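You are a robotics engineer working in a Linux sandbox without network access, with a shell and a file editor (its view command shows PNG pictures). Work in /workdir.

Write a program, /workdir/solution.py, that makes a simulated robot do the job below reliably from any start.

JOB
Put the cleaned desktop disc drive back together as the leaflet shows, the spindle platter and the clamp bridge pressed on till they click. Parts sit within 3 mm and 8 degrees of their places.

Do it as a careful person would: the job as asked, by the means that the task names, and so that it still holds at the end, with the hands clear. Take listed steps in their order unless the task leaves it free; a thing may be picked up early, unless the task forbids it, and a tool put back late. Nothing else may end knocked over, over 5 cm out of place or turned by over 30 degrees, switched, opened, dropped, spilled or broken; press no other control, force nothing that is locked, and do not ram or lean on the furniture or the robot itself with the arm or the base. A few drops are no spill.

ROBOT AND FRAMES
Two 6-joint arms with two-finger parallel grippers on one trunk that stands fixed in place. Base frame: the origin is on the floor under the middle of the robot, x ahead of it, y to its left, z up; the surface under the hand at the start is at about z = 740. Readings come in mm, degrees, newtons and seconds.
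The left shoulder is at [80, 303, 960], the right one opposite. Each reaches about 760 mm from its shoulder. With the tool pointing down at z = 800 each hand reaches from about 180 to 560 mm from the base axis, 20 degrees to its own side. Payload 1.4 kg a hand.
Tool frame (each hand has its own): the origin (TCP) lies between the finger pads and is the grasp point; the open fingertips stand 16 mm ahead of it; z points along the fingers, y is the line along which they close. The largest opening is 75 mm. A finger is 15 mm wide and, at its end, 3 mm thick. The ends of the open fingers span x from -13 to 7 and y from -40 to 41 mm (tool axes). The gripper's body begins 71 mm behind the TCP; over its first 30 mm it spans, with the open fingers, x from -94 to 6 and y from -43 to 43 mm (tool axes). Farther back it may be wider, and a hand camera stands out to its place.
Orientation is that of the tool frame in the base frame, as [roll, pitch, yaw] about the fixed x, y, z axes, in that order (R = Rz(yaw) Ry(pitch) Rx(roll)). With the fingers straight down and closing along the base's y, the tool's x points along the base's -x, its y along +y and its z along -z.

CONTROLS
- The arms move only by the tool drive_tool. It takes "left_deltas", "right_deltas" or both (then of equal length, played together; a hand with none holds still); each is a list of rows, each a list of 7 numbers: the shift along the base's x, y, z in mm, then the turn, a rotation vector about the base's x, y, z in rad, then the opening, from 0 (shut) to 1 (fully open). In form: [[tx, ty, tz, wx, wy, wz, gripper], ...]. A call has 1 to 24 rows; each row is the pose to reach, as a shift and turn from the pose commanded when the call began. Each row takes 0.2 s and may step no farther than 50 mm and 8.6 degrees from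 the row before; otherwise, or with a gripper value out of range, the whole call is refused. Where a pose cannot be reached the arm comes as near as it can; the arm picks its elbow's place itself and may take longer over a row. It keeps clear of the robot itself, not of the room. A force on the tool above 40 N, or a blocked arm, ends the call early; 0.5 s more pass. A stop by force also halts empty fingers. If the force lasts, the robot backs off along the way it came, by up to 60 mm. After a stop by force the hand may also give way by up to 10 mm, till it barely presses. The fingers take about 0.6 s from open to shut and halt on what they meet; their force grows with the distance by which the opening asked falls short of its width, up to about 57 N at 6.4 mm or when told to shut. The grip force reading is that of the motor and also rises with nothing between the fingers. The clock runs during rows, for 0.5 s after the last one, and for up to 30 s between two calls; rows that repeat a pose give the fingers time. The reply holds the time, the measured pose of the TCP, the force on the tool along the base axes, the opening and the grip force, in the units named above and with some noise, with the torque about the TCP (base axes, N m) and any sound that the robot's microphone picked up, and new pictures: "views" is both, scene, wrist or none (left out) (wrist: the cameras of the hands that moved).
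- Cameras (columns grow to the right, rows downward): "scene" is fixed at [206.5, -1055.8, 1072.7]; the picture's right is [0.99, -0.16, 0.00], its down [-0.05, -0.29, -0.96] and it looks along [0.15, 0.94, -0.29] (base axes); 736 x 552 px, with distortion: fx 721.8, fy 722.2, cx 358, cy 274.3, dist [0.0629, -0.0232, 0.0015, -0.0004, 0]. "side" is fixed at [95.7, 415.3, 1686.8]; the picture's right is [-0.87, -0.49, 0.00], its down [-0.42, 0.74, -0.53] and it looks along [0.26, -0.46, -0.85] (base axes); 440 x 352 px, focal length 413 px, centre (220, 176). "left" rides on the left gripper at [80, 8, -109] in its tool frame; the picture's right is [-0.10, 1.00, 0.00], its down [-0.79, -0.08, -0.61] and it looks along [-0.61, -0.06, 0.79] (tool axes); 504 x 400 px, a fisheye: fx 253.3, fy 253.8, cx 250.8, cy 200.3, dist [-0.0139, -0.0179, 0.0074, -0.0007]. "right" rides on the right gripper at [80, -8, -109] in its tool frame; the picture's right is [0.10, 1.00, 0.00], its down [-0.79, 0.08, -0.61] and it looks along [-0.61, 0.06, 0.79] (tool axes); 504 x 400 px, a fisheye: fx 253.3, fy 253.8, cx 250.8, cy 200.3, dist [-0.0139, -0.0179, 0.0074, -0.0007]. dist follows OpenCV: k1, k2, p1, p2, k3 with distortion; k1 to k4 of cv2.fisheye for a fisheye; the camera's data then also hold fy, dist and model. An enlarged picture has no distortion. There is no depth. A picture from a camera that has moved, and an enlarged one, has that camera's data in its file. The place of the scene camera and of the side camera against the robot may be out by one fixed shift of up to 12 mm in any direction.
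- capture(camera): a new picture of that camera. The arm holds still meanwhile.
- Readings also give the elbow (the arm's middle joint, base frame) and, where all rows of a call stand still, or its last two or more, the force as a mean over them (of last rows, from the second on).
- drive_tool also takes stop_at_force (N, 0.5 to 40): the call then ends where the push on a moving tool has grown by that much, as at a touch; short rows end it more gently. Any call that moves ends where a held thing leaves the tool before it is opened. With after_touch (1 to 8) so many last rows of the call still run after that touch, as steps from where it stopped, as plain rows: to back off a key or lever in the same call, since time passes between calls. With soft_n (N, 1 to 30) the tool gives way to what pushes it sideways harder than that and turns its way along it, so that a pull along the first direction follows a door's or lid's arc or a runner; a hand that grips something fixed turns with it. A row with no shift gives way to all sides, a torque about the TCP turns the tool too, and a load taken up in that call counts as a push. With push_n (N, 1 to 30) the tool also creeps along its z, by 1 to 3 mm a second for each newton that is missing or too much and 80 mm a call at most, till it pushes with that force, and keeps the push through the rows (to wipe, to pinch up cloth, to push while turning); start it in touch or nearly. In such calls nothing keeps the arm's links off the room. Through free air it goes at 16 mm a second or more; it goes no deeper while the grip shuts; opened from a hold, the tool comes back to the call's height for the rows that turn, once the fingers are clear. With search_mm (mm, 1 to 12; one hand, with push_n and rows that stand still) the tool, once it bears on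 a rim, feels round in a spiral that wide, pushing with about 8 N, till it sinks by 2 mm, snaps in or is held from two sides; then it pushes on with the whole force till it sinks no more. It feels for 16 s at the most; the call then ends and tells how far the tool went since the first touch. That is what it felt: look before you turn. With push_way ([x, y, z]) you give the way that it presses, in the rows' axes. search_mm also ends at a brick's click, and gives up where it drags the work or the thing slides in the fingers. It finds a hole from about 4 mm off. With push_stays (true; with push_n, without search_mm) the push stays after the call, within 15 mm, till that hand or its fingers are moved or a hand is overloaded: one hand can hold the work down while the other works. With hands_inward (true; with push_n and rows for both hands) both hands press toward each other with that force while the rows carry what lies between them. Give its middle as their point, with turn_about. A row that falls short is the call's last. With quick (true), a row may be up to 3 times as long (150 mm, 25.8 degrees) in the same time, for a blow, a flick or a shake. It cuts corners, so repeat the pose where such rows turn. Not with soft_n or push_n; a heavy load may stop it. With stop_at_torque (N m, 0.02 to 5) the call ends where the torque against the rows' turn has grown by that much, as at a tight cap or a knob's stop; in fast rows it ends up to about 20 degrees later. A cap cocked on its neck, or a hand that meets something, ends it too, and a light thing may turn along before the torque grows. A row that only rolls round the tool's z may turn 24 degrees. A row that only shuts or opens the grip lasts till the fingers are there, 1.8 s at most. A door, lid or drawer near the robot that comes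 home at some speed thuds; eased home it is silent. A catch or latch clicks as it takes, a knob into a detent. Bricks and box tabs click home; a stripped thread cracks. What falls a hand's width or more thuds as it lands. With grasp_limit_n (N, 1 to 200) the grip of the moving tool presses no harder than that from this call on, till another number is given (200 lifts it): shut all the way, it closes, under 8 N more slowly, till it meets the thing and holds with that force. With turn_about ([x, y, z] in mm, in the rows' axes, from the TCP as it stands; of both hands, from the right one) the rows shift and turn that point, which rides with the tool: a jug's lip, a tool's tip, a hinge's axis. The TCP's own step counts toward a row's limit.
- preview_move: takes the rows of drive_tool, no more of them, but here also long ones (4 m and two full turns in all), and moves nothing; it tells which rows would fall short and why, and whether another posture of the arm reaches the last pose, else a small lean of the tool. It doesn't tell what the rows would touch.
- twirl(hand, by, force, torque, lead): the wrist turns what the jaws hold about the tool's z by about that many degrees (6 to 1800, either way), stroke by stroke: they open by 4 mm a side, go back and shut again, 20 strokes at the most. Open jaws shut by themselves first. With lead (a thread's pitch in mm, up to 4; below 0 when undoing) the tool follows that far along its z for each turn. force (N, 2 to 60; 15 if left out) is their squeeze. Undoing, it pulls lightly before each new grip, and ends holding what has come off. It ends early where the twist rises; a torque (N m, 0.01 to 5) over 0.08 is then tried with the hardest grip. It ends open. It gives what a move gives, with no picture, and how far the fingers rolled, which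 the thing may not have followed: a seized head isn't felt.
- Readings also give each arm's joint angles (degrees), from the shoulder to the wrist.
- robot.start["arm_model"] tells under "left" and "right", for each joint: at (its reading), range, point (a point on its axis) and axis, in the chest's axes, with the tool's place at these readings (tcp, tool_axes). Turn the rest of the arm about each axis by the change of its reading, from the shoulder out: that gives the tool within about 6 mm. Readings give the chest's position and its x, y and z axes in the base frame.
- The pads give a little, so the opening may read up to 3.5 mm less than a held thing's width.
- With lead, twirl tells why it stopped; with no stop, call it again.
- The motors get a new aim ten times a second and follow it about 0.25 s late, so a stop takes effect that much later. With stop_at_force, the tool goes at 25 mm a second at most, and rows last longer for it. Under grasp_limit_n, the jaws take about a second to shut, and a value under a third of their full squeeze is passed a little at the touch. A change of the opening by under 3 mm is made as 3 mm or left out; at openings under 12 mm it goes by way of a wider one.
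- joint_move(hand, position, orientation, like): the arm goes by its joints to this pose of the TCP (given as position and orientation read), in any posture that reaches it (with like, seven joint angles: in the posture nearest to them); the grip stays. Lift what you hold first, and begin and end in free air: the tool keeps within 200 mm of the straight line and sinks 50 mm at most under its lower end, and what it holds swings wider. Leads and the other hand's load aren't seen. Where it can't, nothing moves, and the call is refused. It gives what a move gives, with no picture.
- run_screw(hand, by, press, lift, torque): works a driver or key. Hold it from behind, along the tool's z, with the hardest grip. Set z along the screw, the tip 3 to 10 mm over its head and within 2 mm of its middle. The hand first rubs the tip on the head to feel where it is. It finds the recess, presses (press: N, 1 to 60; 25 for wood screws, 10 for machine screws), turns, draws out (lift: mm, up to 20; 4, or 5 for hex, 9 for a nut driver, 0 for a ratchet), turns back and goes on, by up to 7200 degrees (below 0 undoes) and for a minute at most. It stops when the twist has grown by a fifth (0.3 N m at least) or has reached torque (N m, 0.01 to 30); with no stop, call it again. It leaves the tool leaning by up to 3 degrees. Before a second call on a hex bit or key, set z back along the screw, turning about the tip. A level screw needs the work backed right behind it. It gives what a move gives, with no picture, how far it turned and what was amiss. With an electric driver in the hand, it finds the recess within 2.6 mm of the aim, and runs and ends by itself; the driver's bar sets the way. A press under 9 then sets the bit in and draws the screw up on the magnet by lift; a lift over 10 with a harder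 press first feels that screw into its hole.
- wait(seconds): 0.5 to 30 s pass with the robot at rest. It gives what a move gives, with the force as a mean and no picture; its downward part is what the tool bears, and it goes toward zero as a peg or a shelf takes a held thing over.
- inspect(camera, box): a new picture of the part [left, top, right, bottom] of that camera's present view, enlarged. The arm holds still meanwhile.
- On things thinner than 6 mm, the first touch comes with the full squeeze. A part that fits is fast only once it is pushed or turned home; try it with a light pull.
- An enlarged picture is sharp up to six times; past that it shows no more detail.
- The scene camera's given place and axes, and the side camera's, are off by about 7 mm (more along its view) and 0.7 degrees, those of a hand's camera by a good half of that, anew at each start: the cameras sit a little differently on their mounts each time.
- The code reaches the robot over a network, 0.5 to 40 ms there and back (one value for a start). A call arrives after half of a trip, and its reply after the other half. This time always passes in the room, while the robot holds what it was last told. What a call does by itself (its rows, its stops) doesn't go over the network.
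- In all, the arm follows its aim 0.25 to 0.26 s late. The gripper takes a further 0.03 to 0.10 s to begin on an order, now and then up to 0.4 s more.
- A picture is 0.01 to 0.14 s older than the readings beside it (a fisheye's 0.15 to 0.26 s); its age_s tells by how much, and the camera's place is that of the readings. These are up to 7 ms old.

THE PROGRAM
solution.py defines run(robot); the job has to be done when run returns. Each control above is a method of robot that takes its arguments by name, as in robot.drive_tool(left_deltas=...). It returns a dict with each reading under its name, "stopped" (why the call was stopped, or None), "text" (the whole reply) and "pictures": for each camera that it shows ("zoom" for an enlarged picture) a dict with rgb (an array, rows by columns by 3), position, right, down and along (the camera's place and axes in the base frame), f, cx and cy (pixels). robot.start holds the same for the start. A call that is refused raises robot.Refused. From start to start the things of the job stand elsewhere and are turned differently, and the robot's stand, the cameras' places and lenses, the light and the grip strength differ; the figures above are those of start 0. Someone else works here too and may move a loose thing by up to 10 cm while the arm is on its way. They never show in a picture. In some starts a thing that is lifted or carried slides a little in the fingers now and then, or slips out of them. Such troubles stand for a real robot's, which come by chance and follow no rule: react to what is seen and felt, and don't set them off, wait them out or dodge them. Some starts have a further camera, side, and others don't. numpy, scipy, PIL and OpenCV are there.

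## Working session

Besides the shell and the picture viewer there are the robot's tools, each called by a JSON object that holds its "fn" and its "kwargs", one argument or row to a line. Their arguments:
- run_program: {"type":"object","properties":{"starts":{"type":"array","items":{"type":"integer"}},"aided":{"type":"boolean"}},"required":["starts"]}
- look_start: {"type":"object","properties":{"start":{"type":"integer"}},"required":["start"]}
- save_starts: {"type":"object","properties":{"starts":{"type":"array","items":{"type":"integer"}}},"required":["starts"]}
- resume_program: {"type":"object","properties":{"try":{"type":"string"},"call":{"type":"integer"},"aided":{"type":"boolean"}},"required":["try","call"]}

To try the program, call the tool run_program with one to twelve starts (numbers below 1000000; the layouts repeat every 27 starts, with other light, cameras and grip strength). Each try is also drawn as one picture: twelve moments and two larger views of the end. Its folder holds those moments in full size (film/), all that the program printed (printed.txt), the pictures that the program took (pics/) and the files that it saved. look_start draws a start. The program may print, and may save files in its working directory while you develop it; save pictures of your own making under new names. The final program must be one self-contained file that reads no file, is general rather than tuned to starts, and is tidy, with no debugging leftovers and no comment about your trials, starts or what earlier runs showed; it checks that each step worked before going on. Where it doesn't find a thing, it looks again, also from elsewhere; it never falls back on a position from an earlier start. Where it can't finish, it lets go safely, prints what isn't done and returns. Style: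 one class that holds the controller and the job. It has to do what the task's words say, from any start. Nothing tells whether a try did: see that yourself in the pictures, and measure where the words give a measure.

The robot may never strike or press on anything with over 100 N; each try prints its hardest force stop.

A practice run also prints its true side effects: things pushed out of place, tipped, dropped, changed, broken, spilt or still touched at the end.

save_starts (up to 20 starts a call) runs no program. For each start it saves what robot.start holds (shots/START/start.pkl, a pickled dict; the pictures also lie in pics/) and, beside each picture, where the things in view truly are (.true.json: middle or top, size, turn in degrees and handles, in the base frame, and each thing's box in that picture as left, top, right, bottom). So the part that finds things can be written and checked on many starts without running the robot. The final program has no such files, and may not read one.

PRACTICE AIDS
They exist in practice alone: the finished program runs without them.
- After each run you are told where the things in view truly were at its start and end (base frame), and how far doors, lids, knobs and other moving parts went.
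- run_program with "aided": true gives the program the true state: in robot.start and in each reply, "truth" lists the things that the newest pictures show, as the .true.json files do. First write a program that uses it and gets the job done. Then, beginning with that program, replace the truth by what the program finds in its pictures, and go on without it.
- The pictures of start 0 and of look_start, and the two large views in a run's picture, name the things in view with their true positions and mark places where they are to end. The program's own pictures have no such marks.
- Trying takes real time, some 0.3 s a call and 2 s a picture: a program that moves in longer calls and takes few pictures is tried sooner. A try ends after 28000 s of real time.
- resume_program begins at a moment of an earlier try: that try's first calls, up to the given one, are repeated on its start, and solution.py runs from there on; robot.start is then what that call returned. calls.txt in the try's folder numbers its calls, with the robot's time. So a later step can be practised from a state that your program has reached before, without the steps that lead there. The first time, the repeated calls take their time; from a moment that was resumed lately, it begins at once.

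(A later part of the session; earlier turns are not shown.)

{"fn": "run_program", "kwargs": {
  "starts": [54,55,56,57,58,59,61,63,67,68,69,70],
  "aided": true
}}

```text
start 54: the program ran to its end; ended at 617 s after 624 calls; force stops 0; side effects: none; picture: runs/035_start54/film.png
truly, at the start (base frame, mm): drive chassis middle [431.0, -151.0, 762.0], turned 79.0 degrees; controller board middle [617.0, -401.0, 753.0], turned -82.0 degrees; rubber damper middle [494.0, -271.0, 744.0], turned 115.0 degrees; rubber damper middle [366.0, -303.0, 744.0], turned 124.0 degrees; rubber damper middle [464.0, -381.0, 744.0], turned 77.0 degrees; rubber damper middle [500.0, -430.0, 744.0], turned 104.0 degrees; motor deck middle [611.0, -218.0, 754.0], turned -176.0 degrees; laser pickup middle [511.0, -492.0, 745.0], turned 56.0 degrees; large gear middle [366.0, -463.0, 747.0], turned 48.0 degrees; small gear middle [335.0, -559.0, 747.0], turned 113.0 degrees; medium gear middle [654.0, -317.0, 747.0], turned 146.0 degrees; disc loader middle [478.0, 85.0, 756.0], turned -70.0 degrees; clamp disc middle [300.0, -9.0, 746.0], turned 24.0 degrees; spindle platter middle [317.0, -280.0, 745.0], turned 51.0 degrees; clamp bridge middle [506.0, 284.0, 753.0], turned -36.0 degrees; antistatic pad middle [482.0, 86.0, 747.0], turned -70.0 degrees
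truly, at the end (base frame, mm): drive chassis middle [431.0, -151.0, 762.0], turned 79.0 degrees; controller board middle [411.0, -147.0, 748.0], turned 79.0 degrees; rubber damper middle [445.0, -193.0, 748.0], turned -172.0 degrees; rubber damper middle [459.0, -118.0, 748.0], turned 34.0 degrees; rubber damper middle [377.0, -102.0, 748.0], turned 121.0 degrees; motor deck middle [412.0, -148.0, 761.0], turned 79.0 degrees; laser pickup middle [393.0, -145.0, 760.0], turned 79.0 degrees; large gear middle [482.0, -194.0, 751.0], turned 67.0 degrees; small gear middle [488.0, -164.0, 751.0], turned -132.0 degrees; medium gear middle [493.0, -139.0, 751.0], turned 177.0 degrees; disc loader middle [435.0, -152.0, 769.0], turned 79.0 degrees; clamp disc middle [439.0, -152.0, 781.0], turned -29.0 degrees; spindle platter middle [439.0, -153.0, 768.0], turned 70.0 degrees; clamp bridge middle [439.0, -153.0, 781.0], turned -101.0 degrees; antistatic pad middle [506.0, 283.0, 744.0], turned -126.0 degrees; antistatic pad middle [553.0, -284.0, 745.0], turned -89.0 degrees
truly, parts that move: flat return box lid flap turns from 90 (shut) to 0 (open) degrees: 0 at the start, 0 to 0 on the way, 0 at the end
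f385 The drive is assembled.
moves 16 plunges 14 real 971 cpu 70

start 55: the program ran to its end; ended at 717 s after 565 calls; force stops 0; side effects: none; picture: runs/035_start55/film.png
truly, at the start (base frame, mm): drive chassis middle [585.0, -37.0, 762.0], turned 173.0 degrees; controller board middle [475.0, -360.0, 753.0], turned -107.0 degrees; rubber damper middle [465.0, -58.0, 744.0], turned 169.0 degrees; rubber damper middle [450.0, -288.0, 744.0], turned -173.0 degrees; rubber damper middle [495.0, -465.0, 745.0], turned 114.0 degrees; rubber damper middle [611.0, -176.0, 744.0], turned -84.0 degrees; motor deck middle [514.0, -496.0, 754.0], turned 107.0 degrees; laser pickup middle [425.0, -188.0, 745.0], turned 105.0 degrees; large gear middle [392.0, -4.0, 747.0], turned -38.0 degrees; small gear middle [387.0, -481.0, 747.0], turned -54.0 degrees; medium gear middle [348.0, -207.0, 747.0], turned 116.0 degrees; disc loader middle [552.0, 180.0, 756.0], turned -89.0 degrees; clamp disc middle [429.0, 163.0, 746.0], turned 166.0 degrees; spindle platter middle [744.0, -285.0, 745.0], turned 61.0 degrees; clamp bridge middle [451.0, 320.0, 753.0], turned -18.0 degrees; antistatic pad middle [451.0, 320.0, 744.0], turned -108.0 degrees
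truly, at the end (base frame, mm): drive chassis middle [396.0, -25.0, 762.0], turned 179.0 degrees; controller board middle [395.0, -45.0, 748.0], turned 179.0 degrees; rubber damper middle [495.0, -465.0, 745.0], turned 114.0 degrees; rubber damper middle [434.0, -4.0, 748.0], turned -106.0 degrees; motor deck middle [514.0, -496.0, 754.0], turned 107.0 degrees; laser pickup middle [425.0, -188.0, 745.0], turned 105.0 degrees; large gear middle [377.0, 130.0, 747.0], turned -26.0 degrees; small gear middle [387.0, -481.0, 747.0], turned -54.0 degrees; medium gear middle [348.0, -207.0, 747.0], turned 116.0 degrees; disc loader middle [552.0, 180.0, 756.0], turned -89.0 degrees; clamp disc middle [429.0, 163.0, 746.0], turned 166.0 degrees; spindle platter middle [744.0, -285.0, 745.0], turned 61.0 degrees; clamp bridge middle [451.0, 320.0, 753.0], turned -18.0 degrees; antistatic pad middle [451.0, 320.0, 744.0], turned -108.0 degrees; antistatic pad middle [475.0, -360.0, 744.0], turned -107.0 degrees; antistatic pad middle [556.0, 180.0, 747.0], turned -89.0 degrees
f244 Setback: the deck is not where it should be.
f255 Setback: there is no way to go on with the damper.
f255 Setback: there is no way to go on with the damper.
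f255 Setback: there is no way to go on with the damper.
f255 Not fitted: damper, yellow gear, red gear, white gear, deck, platter, pickup, loader, bridge, clamp.
moves 8 plunges 6 real 897 cpu 104

start 56: the program ran to its end; ended at 619 s after 631 calls; force stops 0; side effects: none; picture: runs/035_start56/film.png
truly, at the start (base frame, mm): drive chassis middle [517.0, -28.0, 762.0], turned -1.0 degrees; controller board middle [618.0, -300.0, 753.0], turned -82.0 degrees; rubber damper middle [290.0, -219.0, 744.0], turned 95.0 degrees; rubber damper middle [444.0, -290.0, 744.0], turned 43.0 degrees; rubber damper middle [357.0, -270.0, 744.0], turned -159.0 degrees; rubber damper middle [655.0, -246.0, 744.0], turned -172.0 degrees; motor deck middle [316.0, -34.0, 748.0], turned 83.0 degrees; laser pickup middle [399.0, -201.0, 745.0], turned -74.0 degrees; large gear middle [329.0, -453.0, 747.0], turned 16.0 degrees; small gear middle [493.0, -321.0, 747.0], turned -143.0 degrees; medium gear middle [468.0, -159.0, 747.0], turned 115.0 degrees; disc loader middle [465.0, 193.0, 756.0], turned -80.0 degrees; clamp disc middle [310.0, 60.0, 746.0], turned -104.0 degrees; spindle platter middle [532.0, -467.0, 745.0], turned -29.0 degrees; clamp bridge middle [481.0, 372.0, 753.0], turned -13.0 degrees; antistatic pad middle [469.0, 193.0, 747.0], turned -80.0 degrees
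truly, at the end (base frame, mm): drive chassis middle [380.0, -46.0, 762.0], turned -140.0 degrees; controller board middle [392.0, -62.0, 748.0], turned -139.0 degrees; rubber damper middle [394.0, -5.0, 748.0], turned 87.0 degrees; rubber damper middle [391.0, -118.0, 748.0], turned 118.0 degrees; rubber damper middle [449.0, -69.0, 748.0], turned -145.0 degrees; motor deck middle [392.0, -60.0, 761.0], turned -140.0 degrees; laser pickup middle [403.0, -73.0, 760.0], turned -139.0 degrees; small gear middle [344.0, 0.0, 751.0], turned -92.0 degrees; medium gear middle [324.0, -17.0, 751.0], turned 144.0 degrees; disc loader middle [378.0, -43.0, 769.0], turned -140.0 degrees; clamp disc middle [375.0, -40.0, 781.0], turned -112.0 degrees; spindle platter middle [375.0, -39.0, 768.0], turned -61.0 degrees; clamp bridge middle [375.0, -40.0, 781.0], turned 40.0 degrees; antistatic pad middle [481.0, 371.0, 744.0], turned -103.0 degrees; antistatic pad middle [469.0, 193.0, 747.0], turned -80.0 degrees; flat return box lid flap middle [468.0, -657.0, 741.0], turned to 0.0 degrees (shut 90.0, open 0.0)
truly, parts that move: flat return box lid flap turns from 90 (shut) to 0 (open) degrees: 0 at the start, 0 to 0 on the way, 0 at the end
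f392 The drive is assembled.
moves 16 plunges 14 real 957 cpu 79

start 57: the program ran to its end; ended at 807 s after 808 calls; force stops 0; side effects: none; picture: runs/035_start57/film.png
truly, at the start (base frame, mm): drive chassis middle [464.0, 74.0, 762.0], turned -95.0 degrees; controller board middle [551.0, -214.0, 753.0], turned -77.0 degrees; rubber damper middle [579.0, 74.0, 744.0], turned -55.0 degrees; rubber damper middle [456.0, -291.0, 744.0], turned 45.0 degrees; rubber damper middle [302.0, 74.0, 744.0], turned -43.0 degrees; rubber damper middle [543.0, -397.0, 744.0], turned -41.0 degrees; motor deck middle [385.0, -384.0, 748.0], turned 142.0 degrees; laser pickup middle [388.0, -225.0, 745.0], turned 97.0 degrees; large gear middle [531.0, -62.0, 747.0], turned 45.0 degrees; small gear middle [320.0, -120.0, 747.0], turned 47.0 degrees; medium gear middle [470.0, -231.0, 747.0], turned 41.0 degrees; disc loader middle [484.0, 280.0, 756.0], turned -86.0 degrees; clamp disc middle [312.0, 306.0, 746.0], turned -67.0 degrees; spindle platter middle [648.0, -289.0, 745.0], turned 32.0 degrees; clamp bridge middle [501.0, 413.0, 753.0], turned -7.0 degrees; antistatic pad middle [543.0, -135.0, 745.0], turned -90.0 degrees
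truly, at the end (base frame, mm): drive chassis middle [417.0, -19.0, 762.0], turned -101.0 degrees; controller board middle [437.0, -24.0, 748.0], turned -101.0 degrees; rubber damper middle [485.0, 6.0, 748.0], turned 111.0 degrees; rubber damper middle [471.0, -69.0, 748.0], turned 74.0 degrees; rubber damper middle [402.0, 22.0, 748.0], turned 41.0 degrees; motor deck middle [435.0, -23.0, 761.0], turned -101.0 degrees; laser pickup middle [453.0, -27.0, 760.0], turned -100.0 degrees; large gear middle [366.0, 23.0, 751.0], turned -164.0 degrees; small gear middle [361.0, -7.0, 751.0], turned 51.0 degrees; medium gear middle [355.0, -33.0, 751.0], turned 86.0 degrees; disc loader middle [414.0, -20.0, 769.0], turned -101.0 degrees; clamp disc middle [409.0, -19.0, 781.0], turned -71.0 degrees; spindle platter middle [408.0, -18.0, 768.0], turned 88.0 degrees; clamp bridge middle [409.0, -18.0, 781.0], turned -101.0 degrees; antistatic pad middle [501.0, 413.0, 744.0], turned -97.0 degrees; antistatic pad middle [488.0, 280.0, 747.0], turned -86.0 degrees
f311 Setback: the chassis is not where it should be.
f493 The drive is assembled.
moves 18 plunges 21 real 1129 cpu 87

start 58: the program ran to its end; ended at 791 s after 726 calls; force stops 0; side effects: none; picture: runs/035_start58/film.png
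truly, at the start (base frame, mm): drive chassis middle [423.0, 60.0, 762.0], turned 121.0 degrees; controller board middle [556.0, -219.0, 753.0], turned -112.0 degrees; rubber damper middle [397.0, 306.0, 744.0], turned 60.0 degrees; rubber damper middle [656.0, -299.0, 744.0], turned -87.0 degrees; rubber damper middle [646.0, 142.0, 744.0], turned -144.0 degrees; rubber damper middle [350.0, -222.0, 744.0], turned 103.0 degrees; motor deck middle [627.0, 34.0, 748.0], turned 141.0 degrees; laser pickup middle [475.0, -94.0, 745.0], turned -123.0 degrees; large gear middle [440.0, -222.0, 747.0], turned -14.0 degrees; small gear middle [678.0, -75.0, 747.0], turned -124.0 degrees; medium gear middle [353.0, -129.0, 747.0], turned -52.0 degrees; disc loader middle [537.0, 305.0, 756.0], turned -102.0 degrees; clamp disc middle [421.0, 453.0, 746.0], turned -97.0 degrees; spindle platter middle [423.0, -327.0, 745.0], turned 92.0 degrees; clamp bridge middle [546.0, 439.0, 753.0], turned -3.0 degrees; antistatic pad middle [593.0, -85.0, 745.0], turned -90.0 degrees
truly, at the end (base frame, mm): drive chassis middle [424.0, 31.0, 762.0], turned -43.0 degrees; controller board middle [437.0, 46.0, 748.0], turned -43.0 degrees; rubber damper middle [494.0, 50.0, 748.0], turned 26.0 degrees; rubber damper middle [380.0, 41.0, 748.0], turned -36.0 degrees; rubber damper middle [438.0, 102.0, 748.0], turned 117.0 degrees; motor deck middle [437.0, 44.0, 761.0], turned -43.0 degrees; laser pickup middle [449.0, 56.0, 760.0], turned -43.0 degrees; large gear middle [361.0, 10.0, 751.0], turned 15.0 degrees; small gear middle [383.0, -10.0, 751.0], turned -49.0 degrees; medium gear middle [402.0, -28.0, 751.0], turned -50.0 degrees; disc loader middle [421.0, 28.0, 769.0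], turned -43.0 degrees; clamp disc middle [419.0, 25.0, 781.0], turned -80.0 degrees; spindle platter middle [419.0, 25.0, 768.0], turned -144.0 degrees; clamp bridge middle [418.0, 25.0, 781.0], turned -43.0 degrees; antistatic pad middle [546.0, 439.0, 744.0], turned -93.0 degrees; antistatic pad middle [541.0, 305.0, 747.0], turned -102.0 degrees
truly, parts that move: flat return box left lid wing turns from 90 (shut) to 0 (open) degrees: 0 at the start, 0 to 0 on the way, 0 at the end; flat return box lid flap turns from 90 (shut) to 0 (open) degrees: 0 at the start, 0 to 0 on the way, 0 at the end
f166 Setback: the damper has slid in the fingers.
f279 Setback: the platter is not where it should be.
f409 The drive is assembled.
moves 21 plunges 15 real 1101 cpu 86

start 59: the program ran to its end; ended at 721 s after 688 calls; force stops 0; side effects: none; picture: runs/035_start59/film.png
truly, at the start (base frame, mm): drive chassis middle [486.0, 135.0, 762.0], turned 94.0 degrees; controller board middle [498.0, -215.0, 753.0], turned -90.0 degrees; rubber damper middle [428.0, -235.0, 744.0], turned 154.0 degrees; rubber damper middle [391.0, 14.0, 744.0], turned -122.0 degrees; rubber damper middle [243.0, 182.0, 744.0], turned -2.0 degrees; rubber damper middle [299.0, 97.0, 744.0], turned 73.0 degrees; motor deck middle [503.0, -107.0, 758.0], turned -24.0 degrees; laser pickup middle [496.0, -349.0, 745.0], turned 13.0 degrees; large gear middle [391.0, -335.0, 747.0], turned -100.0 degrees; small gear middle [246.0, -79.0, 747.0], turned -91.0 degrees; medium gear middle [333.0, -211.0, 747.0], turned 144.0 degrees; disc loader middle [421.0, 304.0, 756.0], turned -96.0 degrees; clamp disc middle [337.0, -10.0, 746.0], turned 15.0 degrees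; spindle platter middle [277.0, -26.0, 745.0], turned 143.0 degrees; clamp bridge middle [403.0, 475.0, 753.0], turned -24.0 degrees; antistatic pad middle [425.0, 304.0, 747.0], turned -96.0 degrees
truly, at the end (base frame, mm): drive chassis middle [410.0, 27.0, 762.0], turned -40.0 degrees; controller board middle [423.0, 42.0, 748.0], turned -40.0 degrees; rubber damper middle [367.0, 35.0, 748.0], turned 133.0 degrees; rubber damper middle [421.0, 98.0, 748.0], turned -83.0 degrees; rubber damper middle [425.0, -14.0, 748.0], turned 125.0 degrees; rubber damper middle [479.0, 49.0, 748.0], turned 77.0 degrees; motor deck middle [422.0, 41.0, 761.0], turned -41.0 degrees; laser pickup middle [432.0, 54.0, 760.0], turned -41.0 degrees; large gear middle [348.0, 3.0, 751.0], turned -45.0 degrees; small gear middle [370.0, -16.0, 751.0], turned -107.0 degrees; medium gear middle [391.0, -32.0, 751.0], turned -178.0 degrees; disc loader middle [408.0, 24.0, 769.0], turned -40.0 degrees; clamp disc middle [405.0, 20.0, 781.0], turned 11.0 degrees; spindle platter middle [405.0, 21.0, 768.0], turned 162.0 degrees; clamp bridge middle [405.0, 21.0, 781.0], turned -41.0 degrees; antistatic pad middle [404.0, 475.0, 744.0], turned -114.0 degrees
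f408 The drive is assembled.
moves 17 plunges 17 real 1018 cpu 88

start 61: the program ran to its end; ended at 659 s after 641 calls; force stops 0; side effects: none; picture: runs/035_start61/film.png
truly, at the start (base frame, mm): drive chassis middle [532.0, -9.0, 762.0], turned 171.0 degrees; controller board middle [414.0, -244.0, 753.0], turned -61.0 degrees; rubber damper middle [293.0, -141.0, 744.0], turned 59.0 degrees; rubber damper middle [435.0, -447.0, 744.0], turned -11.0 degrees; rubber damper middle [271.0, -98.0, 744.0], turned -87.0 degrees; rubber damper middle [640.0, -333.0, 744.0], turned 50.0 degrees; motor deck middle [405.0, -358.0, 748.0], turned -166.0 degrees; laser pickup middle [309.0, -371.0, 745.0], turned 3.0 degrees; large gear middle [400.0, -19.0, 747.0], turned -33.0 degrees; small gear middle [384.0, -75.0, 747.0], turned 21.0 degrees; medium gear middle [315.0, -89.0, 747.0], turned -166.0 degrees; disc loader middle [425.0, 204.0, 756.0], turned -78.0 degrees; clamp disc middle [274.0, 215.0, 746.0], turned 46.0 degrees; spindle platter middle [463.0, -148.0, 745.0], turned -101.0 degrees; clamp bridge middle [603.0, 351.0, 753.0], turned -6.0 degrees; antistatic pad middle [429.0, 205.0, 747.0], turned -78.0 degrees
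truly, at the end (base frame, mm): drive chassis middle [397.0, 6.0, 762.0], turned -120.0 degrees; controller board middle [415.0, -4.0, 748.0], turned -120.0 degrees; rubber damper middle [469.0, 8.0, 748.0], turned 69.0 degrees; rubber damper middle [432.0, -58.0, 748.0], turned 125.0 degrees; rubber damper middle [397.0, 50.0, 748.0], turned -112.0 degrees; rubber damper middle [359.0, -16.0, 748.0], turned 129.0 degrees; motor deck middle [413.0, -3.0, 761.0], turned -120.0 degrees; laser pickup middle [429.0, -12.0, 760.0], turned -120.0 degrees; large gear middle [362.0, 63.0, 751.0], turned -20.0 degrees; small gear middle [347.0, 36.0, 751.0], turned 34.0 degrees; medium gear middle [335.0, 15.0, 751.0], turned -166.0 degrees; disc loader middle [393.0, 8.0, 769.0], turned -120.0 degrees; clamp disc middle [389.0, 9.0, 781.0], turned 47.0 degrees; spindle platter middle [390.0, 11.0, 768.0], turned -100.0 degrees; clamp bridge middle [390.0, 10.0, 781.0], turned -120.0 degrees; antistatic pad middle [414.0, -244.0, 744.0], turned -61.0 degrees
f385 The drive is assembled.
moves 17 plunges 14 real 1030 cpu 84

start 63: the program ran to its end; ended at 793 s after 719 calls; force stops 0; side effects: none; picture: runs/035_start63/film.png
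truly, at the start (base frame, mm): drive chassis middle [469.0, 102.0, 762.0], turned -82.0 degrees; controller board middle [645.0, -193.0, 753.0], turned -72.0 degrees; rubber damper middle [629.0, 64.0, 744.0], turned 111.0 degrees; rubber damper middle [633.0, -271.0, 744.0], turned -171.0 degrees; rubber damper middle [637.0, 27.0, 744.0], turned -38.0 degrees; rubber damper middle [331.0, -175.0, 744.0], turned -149.0 degrees; motor deck middle [389.0, -70.0, 748.0], turned 136.0 degrees; laser pickup middle [348.0, -243.0, 745.0], turned -90.0 degrees; large gear middle [561.0, 242.0, 747.0], turned 167.0 degrees; small gear middle [547.0, -252.0, 747.0], turned -157.0 degrees; medium gear middle [528.0, -183.0, 747.0], turned -126.0 degrees; disc loader middle [416.0, 298.0, 756.0], turned -90.0 degrees; clamp disc middle [311.0, 95.0, 746.0], turned 57.0 degrees; spindle platter middle [438.0, -198.0, 745.0], turned 176.0 degrees; clamp bridge middle [483.0, 479.0, 753.0], turned 27.0 degrees; antistatic pad middle [420.0, 298.0, 747.0], turned -90.0 degrees
truly, at the end (base frame, mm): drive chassis middle [400.0, -17.0, 762.0], turned -140.0 degrees; controller board middle [413.0, -32.0, 748.0], turned -140.0 degrees; rubber damper middle [414.0, 25.0, 748.0], turned 23.0 degrees; rubber damper middle [469.0, -39.0, 748.0], turned -50.0 degrees; motor deck middle [412.0, -32.0, 761.0], turned -139.0 degrees; laser pickup middle [424.0, -45.0, 760.0], turned -139.0 degrees; large gear middle [387.0, 48.0, 751.0], turned 51.0 degrees; small gear middle [363.0, 29.0, 751.0], turned -117.0 degrees; medium gear middle [343.0, 12.0, 751.0], turned -86.0 degrees; disc loader middle [398.0, -14.0, 769.0], turned -140.0 degrees; clamp disc middle [394.0, -11.0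, 781.0], turned 61.0 degrees; spindle platter middle [394.0, -11.0, 768.0], turned -168.0 degrees; clamp bridge middle [394.0, -11.0, 781.0], turned 40.0 degrees; antistatic pad middle [420.0, 298.0, 747.0], turned -90.0 degrees; antistatic pad middle [483.0, 479.0, 744.0], turned -63.0 degrees; flat return box lid flap middle [468.0, -557.0, 741.0], turned to 0.0 degrees (shut 90.0, open 0.0)
truly, parts that move: flat return box lid flap turns from 90 (shut) to 0 (open) degrees: 0 at the start, 0 to 0 on the way, 0 at the end
f108 Setback: the damper was not gripped well.
f232 Setback: the white gear is not where it should be.
f328 Setback: the chassis is not where it should be.
f329 Setback: there is no way to go on with the loader.
f329 Setback: there is no way to go on with the loader.
f423 The drive is assembled.
moves 22 plunges 14 real 1116 cpu 85

start 67: the program ran to its end; ended at 703 s after 699 calls; force stops 0; side effects: none; picture: runs/035_start67/film.png
truly, at the start (base frame, mm): drive chassis middle [654.0, -20.0, 762.0], turned -169.0 degrees; controller board middle [622.0, -357.0, 753.0], turned -100.0 degrees; rubber damper middle [569.0, -245.0, 744.0], turned -177.0 degrees; rubber damper middle [527.0, -352.0, 744.0], turned -81.0 degrees; rubber damper middle [487.0, -406.0, 744.0], turned 27.0 degrees; rubber damper middle [510.0, -486.0, 744.0], turned 112.0 degrees; motor deck middle [480.0, -208.0, 748.0], turned 168.0 degrees; laser pickup middle [556.0, -403.0, 745.0], turned 77.0 degrees; large gear middle [467.0, -98.0, 747.0], turned -60.0 degrees; small gear middle [574.0, -203.0, 747.0], turned -32.0 degrees; medium gear middle [605.0, -434.0, 747.0], turned -103.0 degrees; disc loader middle [435.0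, 61.0, 746.0], turned 170.0 degrees; clamp disc middle [465.0, 241.0, 746.0], turned 128.0 degrees; spindle platter middle [395.0, -424.0, 745.0], turned 59.0 degrees; clamp bridge middle [513.0, 314.0, 753.0], turned 5.0 degrees; antistatic pad middle [593.0, 150.0, 747.0], turned -90.0 degrees
truly, at the end (base frame, mm): drive chassis middle [448.0, -231.0, 762.0], turned -180.0 degrees; controller board middle [448.0, -251.0, 748.0], turned -179.0 degrees; rubber damper middle [410.0, -293.0, 748.0], turned -30.0 degrees; rubber damper middle [485.0, -209.0, 748.0], turned -68.0 degrees; rubber damper middle [409.0, -209.0, 748.0], turned 32.0 degrees; rubber damper middle [486.0, -293.0, 748.0], turned 138.0 degrees; motor deck middle [447.0, -250.0, 761.0], turned -180.0 degrees; laser pickup middle [447.0, -269.0, 760.0], turned 180.0 degrees; large gear middle [479.0, -173.0, 751.0], turned -83.0 degrees; small gear middle [449.0, -173.0, 751.0], turned 44.0 degrees; medium gear middle [423.0, -173.0, 751.0], turned -66.0 degrees; disc loader middle [447.0, -226.0, 769.0], turned -180.0 degrees; clamp disc middle [448.0, -223.0, 781.0], turned 139.0 degrees; spindle platter middle [447.0, -223.0, 768.0], turned 95.0 degrees; clamp bridge middle [447.0, -223.0, 781.0], turned 0.0 degrees; antistatic pad middle [513.0, 314.0, 744.0], turned -85.0 degrees
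truly, parts that move: flat return box lid flap turns from 90 (shut) to 0 (open) degrees: 0 at the start, 0 to 0 on the way, 0 at the end
f111 Setback: the damper has slid in the fingers.
f205 Setback: the red gear is not where it should be.
f399 The drive is assembled.
moves 21 plunges 14 real 1032 cpu 84

start 68: the program ran to its end; ended at 696 s after 684 calls; force stops 0; side effects: none; picture: runs/035_start68/film.png
truly, at the start (base frame, mm): drive chassis middle [442.0, 163.0, 762.0], turned 13.0 degrees; controller board middle [566.0, -127.0, 753.0], turned -125.0 degrees; rubber damper middle [595.0, 144.0, 744.0], turned 36.0 degrees; rubber damper middle [582.0, -198.0, 744.0], turned -122.0 degrees; rubber damper middle [403.0, -113.0, 744.0], turned 177.0 degrees; rubber damper middle [487.0, -111.0, 744.0], turned 57.0 degrees; motor deck middle [370.0, -221.0, 748.0], turned 14.0 degrees; laser pickup middle [573.0, 75.0, 745.0], turned -67.0 degrees; large gear middle [302.0, 91.0, 747.0], turned -139.0 degrees; small gear middle [353.0, 16.0, 747.0], turned 97.0 degrees; medium gear middle [427.0, -35.0, 747.0], turned 130.0 degrees; disc loader middle [522.0, 368.0, 756.0], turned -99.0 degrees; clamp disc middle [386.0, 544.0, 746.0], turned 91.0 degrees; spindle platter middle [274.0, -16.0, 745.0], turned -49.0 degrees; clamp bridge middle [447.0, 484.0, 753.0], turned 1.0 degrees; flat return box left lid wing middle [361.0, -597.0, 741.0], turned to 0.0 degrees (shut 90.0, open 0.0)
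truly, at the end (base frame, mm): drive chassis middle [433.0, 94.0, 762.0], turned 180.0 degrees; controller board middle [433.0, 74.0, 748.0], turned 180.0 degrees; rubber damper middle [395.0, 116.0, 748.0], turned 38.0 degrees; rubber damper middle [471.0, 116.0, 748.0], turned -78.0 degrees; rubber damper middle [471.0, 32.0, 748.0], turned -79.0 degrees; rubber damper middle [395.0, 32.0, 748.0], turned 90.0 degrees; motor deck middle [432.0, 75.0, 761.0], turned 180.0 degrees; laser pickup middle [432.0, 57.0, 760.0], turned -180.0 degrees; large gear middle [465.0, 152.0, 751.0], turned -104.0 degrees; small gear middle [435.0, 152.0, 751.0], turned 121.0 degrees; medium gear middle [409.0, 152.0, 751.0], turned 143.0 degrees; disc loader middle [433.0, 98.0, 769.0], turned 180.0 degrees; clamp disc middle [433.0, 102.0, 781.0], turned -29.0 degrees; spindle platter middle [432.0, 102.0, 768.0], turned -26.0 degrees; clamp bridge middle [433.0, 102.0, 781.0], turned 0.0 degrees; antistatic pad middle [447.0, 484.0, 744.0], turned -89.0 degrees
truly, parts that move: flat return box left lid wing turns from 90 (shut) to 0 (open) degrees: 0 at the start, 0 to 0 on the way, 0 at the end; flat return box lid flap turns from 90 (shut) to 0 (open) degrees: 0 at the start, 0 to 0 on the way, 0 at the end
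f400 The drive is assembled.
moves 17 plunges 17 real 1064 cpu 82

start 69: the program ran to its end; ended at 704 s after 671 calls; force stops 0; side effects: none; picture: runs/035_start69/film.png
truly, at the start (base frame, mm): drive chassis middle [571.0, 39.0, 762.0], turned -84.0 degrees; controller board middle [548.0, -269.0, 753.0], turned -63.0 degrees; rubber damper middle [497.0, 163.0, 744.0], turned 104.0 degrees; rubber damper middle [450.0, 9.0, 744.0], turned -102.0 degrees; rubber damper middle [380.0, -354.0, 744.0], turned 154.0 degrees; rubber damper middle [720.0, -159.0, 744.0], turned -53.0 degrees; motor deck middle [578.0, -141.0, 758.0], turned -88.0 degrees; laser pickup middle [576.0, -388.0, 745.0], turned 107.0 degrees; large gear middle [391.0, 125.0, 747.0], turned -95.0 degrees; small gear middle [413.0, 42.0, 747.0], turned 153.0 degrees; medium gear middle [426.0, -171.0, 747.0], turned 123.0 degrees; disc loader middle [629.0, 239.0, 756.0], turned -85.0 degrees; clamp disc middle [461.0, 230.0, 746.0], turned 18.0 degrees; spindle platter middle [625.0, -327.0, 745.0], turned 137.0 degrees; clamp bridge middle [545.0, 405.0, 753.0], turned -11.0 degrees; antistatic pad middle [545.0, 405.0, 744.0], turned -101.0 degrees
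truly, at the end (base frame, mm): drive chassis middle [471.0, 2.0, 762.0], turned -140.0 degrees; controller board middle [484.0, -13.0, 748.0], turned -141.0 degrees; rubber damper middle [540.0, -22.0, 748.0], turned 84.0 degrees; rubber damper middle [481.0, -70.0, 748.0], turned -110.0 degrees; rubber damper middle [486.0, 43.0, 748.0], turned -166.0 degrees; motor deck middle [483.0, -13.0, 761.0], turned -140.0 degrees; laser pickup middle [495.0, -27.0, 760.0], turned -140.0 degrees; large gear middle [458.0, 67.0, 751.0], turned -128.0 degrees; small gear middle [435.0, 48.0, 751.0], turned 165.0 degrees; medium gear middle [416.0, 32.0, 751.0], turned 149.0 degrees; disc loader middle [468.0, 5.0, 769.0], turned -140.0 degrees; clamp disc middle [466.0, 8.0, 781.0], turned -14.0 degrees; spindle platter middle [466.0, 8.0, 768.0], turned 177.0 degrees; clamp bridge middle [466.0, 8.0, 781.0], turned 39.0 degrees; antistatic pad middle [545.0, 405.0, 744.0], turned -101.0 degrees; antistatic pad middle [548.0, -269.0, 744.0], turned -63.0 degrees
f402 The drive is assembled.
moves 18 plunges 14 real 1041 cpu 89

start 70: the program ran to its end; ended at 617 s after 577 calls; force stops 0; side effects: none; picture: runs/035_start70/film.png
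truly, at the start (base frame, mm): drive chassis middle [401.0, 225.0, 762.0], turned 6.0 degrees; controller board middle [464.0, -150.0, 753.0], turned -96.0 degrees; rubber damper middle [326.0, 25.0, 744.0], turned -147.0 degrees; rubber damper middle [451.0, 25.0, 744.0], turned -145.0 degrees; rubber damper middle [509.0, -271.0, 744.0], turned -86.0 degrees; rubber damper middle [332.0, 86.0, 744.0], turned 74.0 degrees; motor deck middle [359.0, -65.0, 756.0], turned 6.0 degrees; laser pickup middle [253.0, 81.0, 745.0], turned 122.0 degrees; large gear middle [308.0, -162.0, 747.0], turned 19.0 degrees; small gear middle [336.0, -281.0, 747.0], turned 146.0 degrees; medium gear middle [573.0, -187.0, 747.0], turned 22.0 degrees; disc loader middle [430.0, 408.0, 756.0], turned -87.0 degrees; clamp disc middle [546.0, 209.0, 746.0], turned -105.0 degrees; spindle platter middle [501.0, -84.0, 745.0], turned -171.0 degrees; clamp bridge middle [443.0, 556.0, 753.0], turned -30.0 degrees; antistatic pad middle [402.0, -35.0, 745.0], turned -84.0 degrees
truly, at the end (base frame, mm): drive chassis middle [377.0, 135.0, 762.0], turned 0.0 degrees; controller board middle [376.0, 155.0, 748.0], turned 0.0 degrees; rubber damper middle [415.0, 197.0, 748.0], turned -112.0 degrees; rubber damper middle [339.0, 113.0, 748.0], turned -140.0 degrees; rubber damper middle [415.0, 113.0, 748.0], turned -56.0 degrees; rubber damper middle [339.0, 197.0, 748.0], turned 70.0 degrees; motor deck middle [377.0, 154.0, 761.0], turned -1.0 degrees; laser pickup middle [377.0, 174.0, 760.0], turned -1.0 degrees; large gear middle [345.0, 77.0, 751.0], turned 43.0 degrees; small gear middle [375.0, 76.0, 751.0], turned 173.0 degrees; medium gear middle [401.0, 77.0, 751.0],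 turned 56.0 degrees; disc loader middle [421.0, 355.0, 756.0], turned -79.0 degrees; clamp disc middle [546.0, 209.0, 746.0], turned -105.0 degrees; spindle platter middle [376.0, 127.0, 768.0], turned -150.0 degrees; clamp bridge middle [443.0, 556.0, 753.0], turned -30.0 degrees; antistatic pad middle [434.0, 409.0, 747.0], turned -87.0 degrees
truly, parts that move: flat return box lid flap turns from 90 (shut) to 0 (open) degrees: 0 at the start, 0 to 0 on the way, 0 at the end
f262 Setback: the left arm was stopped (out of reach).
f262 Setback: the left arm was stopped (out of reach).
f262 Setback: the left arm was stopped (out of reach).
f262 Setback: the left arm was stopped (out of reach).
f262 Setback: the left arm was stopped (stopped in row 4 (left hand): the arm was blocked (arm near the robot's bod
f262 Setback: the left arm was stopped (out of reach).
f305 Setback: the loader has slipped out of the fingers.
moves 22 plunges 11 real 939 cpu 71
```

```bash
cd /workdir; grep -n -E "SLI|   ! " runs/035_start*/log.txt | grep -v snap | cut -c10-260; echo; grep -n -A22 '== deck' runs/035_start55/log.txt | cut -c1-150; echo; grep -n -E "^==|Setback|   !" runs/035_start70/log.txt | tail -22 | cut -c1-330
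```

```text
start58/log.txt:270:  SLID damper [-4.1  1.3  2. ] [ 6.2 19.4  0. ]
start67/log.txt:151:  SLID damper [ 1.  -0.9  4.3] [ 4.1 -4.6  0. ]
start69/log.txt:265:  SLID damper [-2.7 -0.6  0.4] [-8.7 15.7 -0. ]
start70/log.txt:458:   ! None ["left hand out of reach, approached as far as the arm can: row 10 (row 10: the arm would meet the robot's body; short by 25.0 mm and 5.0 degrees)"]
start70/log.txt:461:   ! None ["left hand out of reach, approached as far as the arm can: row 3 (row 3: the arm would meet the robot's body; short by 16.0 mm and 5.0 degrees)"]
start70/log.txt:464:   ! None ["left hand out of reach, approached as far as the arm can: row 3 (row 3: the arm would meet the robot's body; short by 23.0 mm and 7.0 degrees)"]
start70/log.txt:467:   ! None ["left hand out of reach, approached as far as the arm can: row 2 (row 2: the arm would meet the robot's body; short by 6.0 mm and 1.0 degrees)"]
start70/log.txt:470:   ! stopped in row 4 (left hand): the arm was blocked (arm near the robot's body); the commanded pose is now the measured one []
start70/log.txt:473:   ! None ["left hand out of reach, approached as far as the arm can: row 3 (row 3: the arm would meet the robot's body; short by 15.0 mm and 0.0 degrees)"]
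start70/log.txt:480:  SLID pickup [-0.   1.2 -5.8] [-0.6 -1.9  0.6]
start70/log.txt:542:  SLIP loader at [402.6 300.6 791.1]

360:== deck R35 w26 >(542,-154,100) [3.7] t=380 real 676 call 407
361-   f243 r deck m=0.12 n=305 s=19.7 [-23.  -24.6  39.6] [ -5.3 -10.2   6.2] REJECT
362-   f244 r deck m=0.02 n=300 s=6.6 [26.6  8.7 20.3] [2.9 1.4 5. ] REJECT
363-f244 Setback: the deck is not where it should be.
364-   f245 r deck spot NEW m=0.21 n=200 at [ 650.2 -105.6  773.9]
365-   f246 r deck spot NEW m=0.42 n=192 at [ 715.9 -137.9  777.8]
366-   f247 r deck spot NEW m=0.20 n=193 at [605.8  45.9 756.7]
367-   f248 l deck spot NEW m=0.30 n=144 at [795.1  27.  720.7]
368-   f249 l deck spot NEW m=0.17 n=108 at [417.8 -90.1 744.2]
369-   f250 l deck spot NEW m=0.19 n=188 at [ 603.2 -142.7  767.7]
370-   f251 r deck spot NEW m=0.44 n=124 at [ 529.6 -502.4  735.4]
371-   f252 r deck spot NEW m=0.53 n=121 at [621.7 238.  727.3]
372-   f253 l deck spot NEW m=0.24 n=465 at [761.6  44.3 761. ]
373-   f254 l deck spot NEW m=0.14 n=122 at [623.3 171.9 740.5]
374-   f255 r deck spot NEW m=0.98 n=132 at [ 516.5 -493.1  745.5]
375-f255 Setback: there is no way to go on with the damper.
376-f255 Setback: there is no way to go on with the damper.
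377-f255 Setback: there is no way to go on with the damper.
378-f255 Not fitted: damper, yellow gear, red gear, white gear, deck, platter, pickup, loader, bridge, clamp.
379-moves 8 plunges 6 real 897 cpu 104

457:== pickup L0 w44 SEAT [1.6] t=487 real 831 call 488
458:   ! None ["left hand out of reach, approached as far as the arm can: row 10 (row 10: the arm would meet the robot's body; short by 25.0 mm and 5.0 degrees)"]
459:f262 Setback: the left arm was stopped (out of reach).
460:== pickup L10 w44 SEAT [2.3] t=504 real 839 call 493
461:   ! None ["left hand out of reach, approached as far as the arm can: row 3 (row 3: the arm would meet the robot's body; short by 16.0 mm and 5.0 degrees)"]
462:f262 Setback: the left arm was stopped (out of reach).
463:== pickup L0 w44 SEAT [3.0] t=507 real 841 call 495
464:   ! None ["left hand out of reach, approached as far as the arm can: row 3 (row 3: the arm would meet the robot's body; short by 23.0 mm and 7.0 degrees)"]
465:f262 Setback: the left arm was stopped (out of reach).
466:== pickup L-10 w22 >(326,308,140) [3.7] t=510 real 843 call 497
467:   ! None ["left hand out of reach, approached as far as the arm can: row 2 (row 2: the arm would meet the robot's body; short by 6.0 mm and 1.0 degrees)"]
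468:f262 Setback: the left arm was stopped (out of reach).
469:== pickup L10 w44 SEAT [3.7] t=513 real 844 call 499
470:   ! stopped in row 4 (left hand): the arm was blocked (arm near the robot's body); the commanded pose is now the measured one []
471:f262 Setback: the left arm was stopped (stopped in row 4 (left hand): the arm was blocked (arm near the robot's bod
472:== pickup L0 w44 SEAT [4.4] t=514 real 845 call 500
473:   ! None ["left hand out of reach, approached as far as the arm can: row 3 (row 3: the arm would meet the robot's body; short by 15.0 mm and 0.0 degrees)"]
474:f262 Setback: the left arm was stopped (out of reach).
475:== pickup R10 w22 >(308,0,20) [4.5] t=517 real 847 call 502
485:== pickup L20 w44 SEAT [1.7] t=554 real 873 call 525
524:== loader L0 w38 SEAT [1.0] t=591 real 916 call 560
543:f305 Setback: the loader has slipped out of the fingers.
```

```bash
cd /workdir; sed -n '524,543p' runs/035_start70/log.txt | cut -c1-150; grep -h -A14 '== loader' runs/029_start*/log.txt runs/035_start*/log.txt | grep -E '== loader|picked' | cut -c1-100 | paste - - | awk '{$1="";print}' | sed 's/real [0-9]* call [0-9]*//'; grep -n 'deck' runs/035_start55/log.txt | cut -c1-140 | head -30
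```

```text
== loader L0 w38 SEAT [1.0] t=591 real 916 call 560
   f291 l chassis m=0.95 n=255 s=1.3 [ 0.3 -1.2 -0.5] [ 0.2 -0.3 -0.3]
   f292 l deck m=0.89 n=71 s=1.1 [ 0.6 -1.  -0. ] [ 0.3 -0.4 -0.3]
   f293 l pickup m=0.98 n=76 s=1.4 [ 0.2  0.8 -1.8] [-1.1  0.5  0.2]
   f294 l chassis m=0.86 n=252 s=1.3 [0.2 0.1 0.2] [0.  0.3 0. ]
   f295 l deck m=0.97 n=151 s=0.8 [ 0.3  0.4 -0.1] [ 0.2  0.1 -0. ]
   f296 l pickup m=0.94 n=117 s=2.5 [-0.2  1.9 -1.2] [-1.6  0.7  0.4]
   f297 l chassis m=0.95 n=194 s=1.0 [ 0.1  0.4 -0.4] [ 0.2  0.  -0.2]
   f298 l deck m=0.98 n=42 s=1.0 [-0.   0.5 -0.1] [ 0.2 -0.4 -0.1]
   f299 l pickup m=0.91 n=58 s=1.6 [-0.3  1.3 -1.5] [0.2 0.6 0.3]
   f300 l chassis m=0.87 n=270 s=0.7 [-0.  -0.  -0.1] [-0.2  0.1  0.1]
   f301 l deck m=0.97 n=121 s=0.7 [-0.1  0.1 -0.3] [ 0.2 -0.2  0. ]
   f302 l pickup m=0.87 n=108 s=1.3 [-0.3  0.7 -1.3] [-0.5 -0.2  0.1]
   f303 l loader m=0.79 n=386 s=0.3 [ 0.2 -0.2  0.4] [-0.2  0.2 -0.2]
   f304 l loader m=0.82 n=371 s=0.6 [-0.3  0.1  0. ] [0.  0.1 0.1]
  shut w 37.1 F 56.7
   f305 l loader m=0.83 n=360 s=1.6 [0.7 0.3 1.4] [-0.1 -0.2 -0.3]
  picked w 37.1 F 57.4 [-0.5  0.8  0.2] [-0.1  0.1 -0.3]
  SLIP loader at [402.6 300.6 791.1]
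f305 Setback: the loader has slipped out of the fingers.
 loader L0 w55 SEAT [1.4] t=502  picked w 54.1 F 56.1 [1.4 0.2 1.3] [ 0.4 -0. 0.2]
 loader L0 w38 SEAT [0.9] t=542  picked w 37.3 F 53.2 [-0.5 -0.9 0.7] [-0.1 0.2 -0.2]
 loader L10 w38 SEAT [1.3] t=620  picked w 37.2 F 58.2 [-0.2 -0.1 0.1] [ 0. -0. 0.3]
 loader L0 w55 SEAT [0.5] t=689  picked w 54.0 F 53.7 [-1.8 0. -0.5] [-0.1 0. -0.1]
 loader L0 w55 >(470,22,-80) [3.4] t=737  picked w 54.2 F 51.2 [ 1. 0.1 -0.1] [-0.2 -0.1 -0. ]
 loader R0 w55 SEAT [1.1] t=766  picked w 54.2 F 50.8 [-0.5 0.1 -0.5] [-0.2 -0. -0.1]
 loader L10 w55 >(452,0,160) [2.9] t=616  picked w 54.0 F 52.6 [1.5 0.1 0.8] [-0.3 -0.2 0.1]
 loader R0 w38 SEAT [0.5] t=645  picked w 37.3 F 53.5 [ 0.3 -1.1 0.1] [-0.1 -0.1 0.6]
 loader R0 w38 SEAT [0.8] t=551  picked w 37.1 F 50.8 [-0.2 -1.7 -0.5] [-0.1 -0.3 -0. ]
 loader R0 w55 SEAT [2.5] t=455  == loader L10 w38 SEAT [1.0] t=486 real 807 call 511
 loader L10 w38 SEAT [0.6] t=513  == loader L10 w38 >(344,176,-160) [3.7] t=551 real 847 call 543
 loader L20 w38 SEAT [1.4] t=571  == loader L10 w38 SEAT [1.1] t=652 real 965 call 602
 loader L0 w38 SEAT [0.7] t=573  == loader L10 w38 SEAT [0.6] t=527 real 863 call 523
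 loader L10 w38 SEAT [0.8] t=604  == loader L10 w38 >(326,462,180) [5.2] t=642 real 954 call 594
 loader L0 w55 SEAT [1.1] t=665  == loader R0 w38 SEAT [2.3] t=515 real 841 call 540
 loader L10 w38 SEAT [0.7] t=566  == loader L0 w55 SEAT [1.6] t=578 real 899 call 556
 loader L0 w38 SEAT [1.0] t=591 
5:   f005 l deck spot NEW m=0.22 n=269 at [479.8 476.2 759.3]
6:   f006 l deck spot NEW m=0.20 n=126 at [ 262.4 -189.   778.8]
20:   f020 l deck spot NEW m=0.17 n=281 at [569.6  13.2 777.6]
21:   f021 l deck spot NEW m=0.32 n=97 at [636.6  -2.9 739. ]
31:   f031 l deck spot NEW m=0.41 n=361 at [771.1 198.6 757.8]
32:   f032 l deck spot NEW m=0.33 n=121 at [599.  165.8 753.7]
37:   f037 l deck spot NEW m=0.74 n=58 at [577.2 -35.4 731. ]
91:   f091 l deck spot s=9.8 m=0.55 n=99 at [568.8   6.1 740.4]
147:  truth deck [ 54.4 471.4  -6.2] -29.6 tilt 5.1/7
156:lost ['damper'] off ['damper [-42.9 178.4  -0.1] 0', 'deck [ 54.4 471.4  -6.2] -30']
360:== deck R35 w26 >(542,-154,100) [3.7] t=380 real 676 call 407
361:   f243 r deck m=0.12 n=305 s=19.7 [-23.  -24.6  39.6] [ -5.3 -10.2   6.2] REJECT
362:   f244 r deck m=0.02 n=300 s=6.6 [26.6  8.7 20.3] [2.9 1.4 5. ] REJECT
363:f244 Setback: the deck is not where it should be.
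364:   f245 r deck spot NEW m=0.21 n=200 at [ 650.2 -105.6  773.9]
365:   f246 r deck spot NEW m=0.42 n=192 at [ 715.9 -137.9  777.8]
366:   f247 r deck spot NEW m=0.20 n=193 at [605.8  45.9 756.7]
367:   f248 l deck spot NEW m=0.30 n=144 at [795.1  27.  720.7]
368:   f249 l deck spot NEW m=0.17 n=108 at [417.8 -90.1 744.2]
369:   f250 l deck spot NEW m=0.19 n=188 at [ 603.2 -142.7  767.7]
370:   f251 r deck spot NEW m=0.44 n=124 at [ 529.6 -502.4  735.4]
371:   f252 r deck spot NEW m=0.53 n=121 at [621.7 238.  727.3]
372:   f253 l deck spot NEW m=0.24 n=465 at [761.6  44.3 761. ]
373:   f254 l deck spot NEW m=0.14 n=122 at [623.3 171.9 740.5]
374:   f255 r deck spot NEW m=0.98 n=132 at [ 516.5 -493.1  745.5]
378:f255 Not fitted: damper, yellow gear, red gear, white gear, deck, platter, pickup, loader, bridge, clamp.
```

```bash
cd /workdir; export OMP_NUM_THREADS=1 OPENBLAS_NUM_THREADS=1; grep -B12 -A14 'Setback: the chassis' runs/035_start57/log.txt | cut -c1-130; echo; grep -B10 -A14 'Setback: the chassis' runs/035_start63/log.txt | cut -c1-130; for s in 57 59 68 58; do echo "-- $s"; awk '/^==/{if(n>2)print h, n/2; h=$0; n=0} /offset/{n++} END{if(n>2)print h,n/2}' runs/035_start$s/log.txt | awk '$NF>1.5'; done
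```

```text
   f302 l pickup m=0.96 n=107 s=1.3 [ 1.5  0.3 -0.3] [-0.  -0.1 -0.2]
   f303 l chassis m=0.95 n=275 s=0.8 [-0.1 -0.1 -0.1] [-0.   0.   0.1]
   f304 l deck m=0.99 n=85 s=1.3 [-0.2 -0.   0.2] [-0. -0.  0.]
   f305 l pickup m=0.95 n=62 s=0.4 [ 0.1  0.2 -0.2] [0.  0.1 0.2]
   f306 l loader m=0.85 n=269 s=0.7 [-0.1 -0.   0.2] [-0.2  0.5 -0.2]
   f307 l loader m=0.82 n=301 s=1.8 [-1.3  0.3 -0.6] [-0.   0.1  0.2]
  shut w 37.0 F 60.1
   f308 l loader m=0.82 n=310 s=0.5 [ 0.  -0.4 -0.3] [-0.1  0.1  0. ]
  picked w 37.0 F 59.9 [-0.  -0.5 -0.1] [-0.1  0.   0.1]
   f309 l chassis m=0.76 n=72 s=5.6 [ 0.2 -2.1 -2.9] [1.9 1.1 1.3]
   f310 l deck m=0.98 n=61 s=1.6 [ 0.7  1.3 -1.1] [ 0.6 -0.2  0.4]
   f311 l pickup m=0.98 n=76 s=0.8 [ 0.5  1.4 -1. ] [-0.  -0.2  0.3]
f311 Setback: the chassis is not where it should be.
   f312 r chassis spot NEW m=0.93 n=655 at [417.1 -19.  739.4]
== loader L10 w38 >(344,176,-160) [3.7] t=551 real 847 call 543
   f313 l loader m=0.84 n=309 s=1.0 [-0.  -0.1 -0.1] [ 0.  -0.  -0.1]
  bear 1 [0.4, -0.3, -0.8] [0.6 0.7 0.7]
   f314 l loader m=0.91 n=271 s=4.7 [ 0.  -0.2 -3. ] [-2.5 -0.2 -0.1]
== loader L20 w38 SEAT [1.4] t=571 real 861 call 552
   f315 l chassis m=0.86 n=462 s=1.1 [0.  0.4 1.4] [ 0.  -0.4  0.2]
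   f316 l deck m=0.96 n=170 s=0.9 [-0.1  0.4  1.3] [ 0.2 -0.4  0.2]
   f317 l pickup m=0.96 n=109 s=0.6 [0.1 1.1 0.5] [ 0.1 -0.3  0.3]
   f318 l chassis m=0.96 n=293 s=1.0 [ 0.1  0.  -0.3] [-0.2 -0.3 -0. ]
   f319 l deck m=0.97 n=90 s=2.3 [-0.3 -0.   0.4] [ 0.2 -0.3  0. ]
   f320 l pickup m=0.95 n=66 s=0.7 [ 0.   0.3 -0.4] [0.  0.3 0.4]
   f321 l chassis m=0.89 n=443 s=0.6 [-0.   0.1 -0.1] [ 0.1 -0.   0.1]
   f322 l deck m=0.95 n=150 s=0.2 [-0.   0.  -0.1] [0.  0.1 0. ]

   f321 l deck m=0.97 n=106 s=1.6 [-0.2 -0.   0.3] [0.3 0.1 0.1]
   f322 l pickup m=0.94 n=62 s=0.9 [ 0.   0.3 -0.2] [0.8 0.2 0.1]
   f323 l loader m=0.83 n=276 s=0.7 [-0.4 -0.3  0.8] [-0.3  0.4  0.1]
   f324 l loader m=0.82 n=308 s=0.7 [-0.3 -0.2 -0.4] [-0.1  0.  -0. ]
  shut w 37.1 F 57.3
   f325 l loader m=0.80 n=310 s=0.6 [ 0.7 -0.3  0.1] [-0.  -0.2 -0.2]
  picked w 37.1 F 56.8 [-0.2 -1.3 -0.2] [ 0.1 -0.  -0.4]
   f326 l chassis m=0.55 n=76 s=7.2 [-5.  -3.8  7.3] [-2.5  0.7 -1.3] REJECT
   f327 l deck m=0.97 n=56 s=1.0 [ 0.2  0.8 -1. ] [0.4 0.  0.1]
   f328 l pickup m=0.98 n=75 s=0.8 [-0.   0.8 -0.5] [ 0.6 -0.2  0. ]
f328 Setback: the chassis is not where it should be.
   f329 r chassis spot NEW m=0.93 n=641 at [399.4 -19.3 739.9]
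f329 Setback: there is no way to go on with the loader.
f329 Setback: there is no way to go on with the loader.
== loader L10 w38 >(326,462,180) [5.2] t=642 real 954 call 594
   f330 l loader m=0.74 n=309 s=0.7 [0. 0. 0.] [ 0.1 -0.2  0.1]
   f331 l loader m=0.42 n=307 s=26.3 [-0.5  3.1 -5.6] [ 4.6  1.7 -0.4] REJECT
   f332 l loader m=0.74 n=309 s=0.7 [0. 0. 0.] [ 0.1 -0.2  0.1]
   f333 l loader m=0.74 n=309 s=0.7 [0. 0. 0.] [ 0.1 -0.2  0.1]
   f334 l loader m=0.39 n=247 s=171.3 [ 2.5  7.4 30.6] [-28.8   0.1   2.7] REJECT
  bear 1 [1.0, -0.1, 0.1] [-0.7  0.4  0.3]
   f335 l loader m=0.89 n=271 s=5.4 [ 0.4 -0.4 -1.6] [-3.1 -0.4 -0. ]
== loader L0 w55 SEAT [1.1] t=665 real 971 call 604
   f336 l chassis m=0.95 n=315 s=0.6 [0.3 1.  0.5] [0.1 0.1 0.1]
   f337 l deck m=0.96 n=155 s=0.7 [0.4 1.1 0.7] [-0.1 -0.2 -0.1]
-- 57
== loader L20 w38 SEAT [1.4] t=571 real 861 call 552 12
-- 59
== damper L0 w13 SEAT [1.2] t=298 real 530 call 283 3.5
== bridge L0 w40 SEAT [1.6] t=618 real 910 call 595 2
-- 68
== damper R-10 w13 SEAT [1.3] t=164 real 361 call 163 2.5
== damper L20 w13 SEAT [1.0] t=260 real 518 call 259 3.5
-- 58
```

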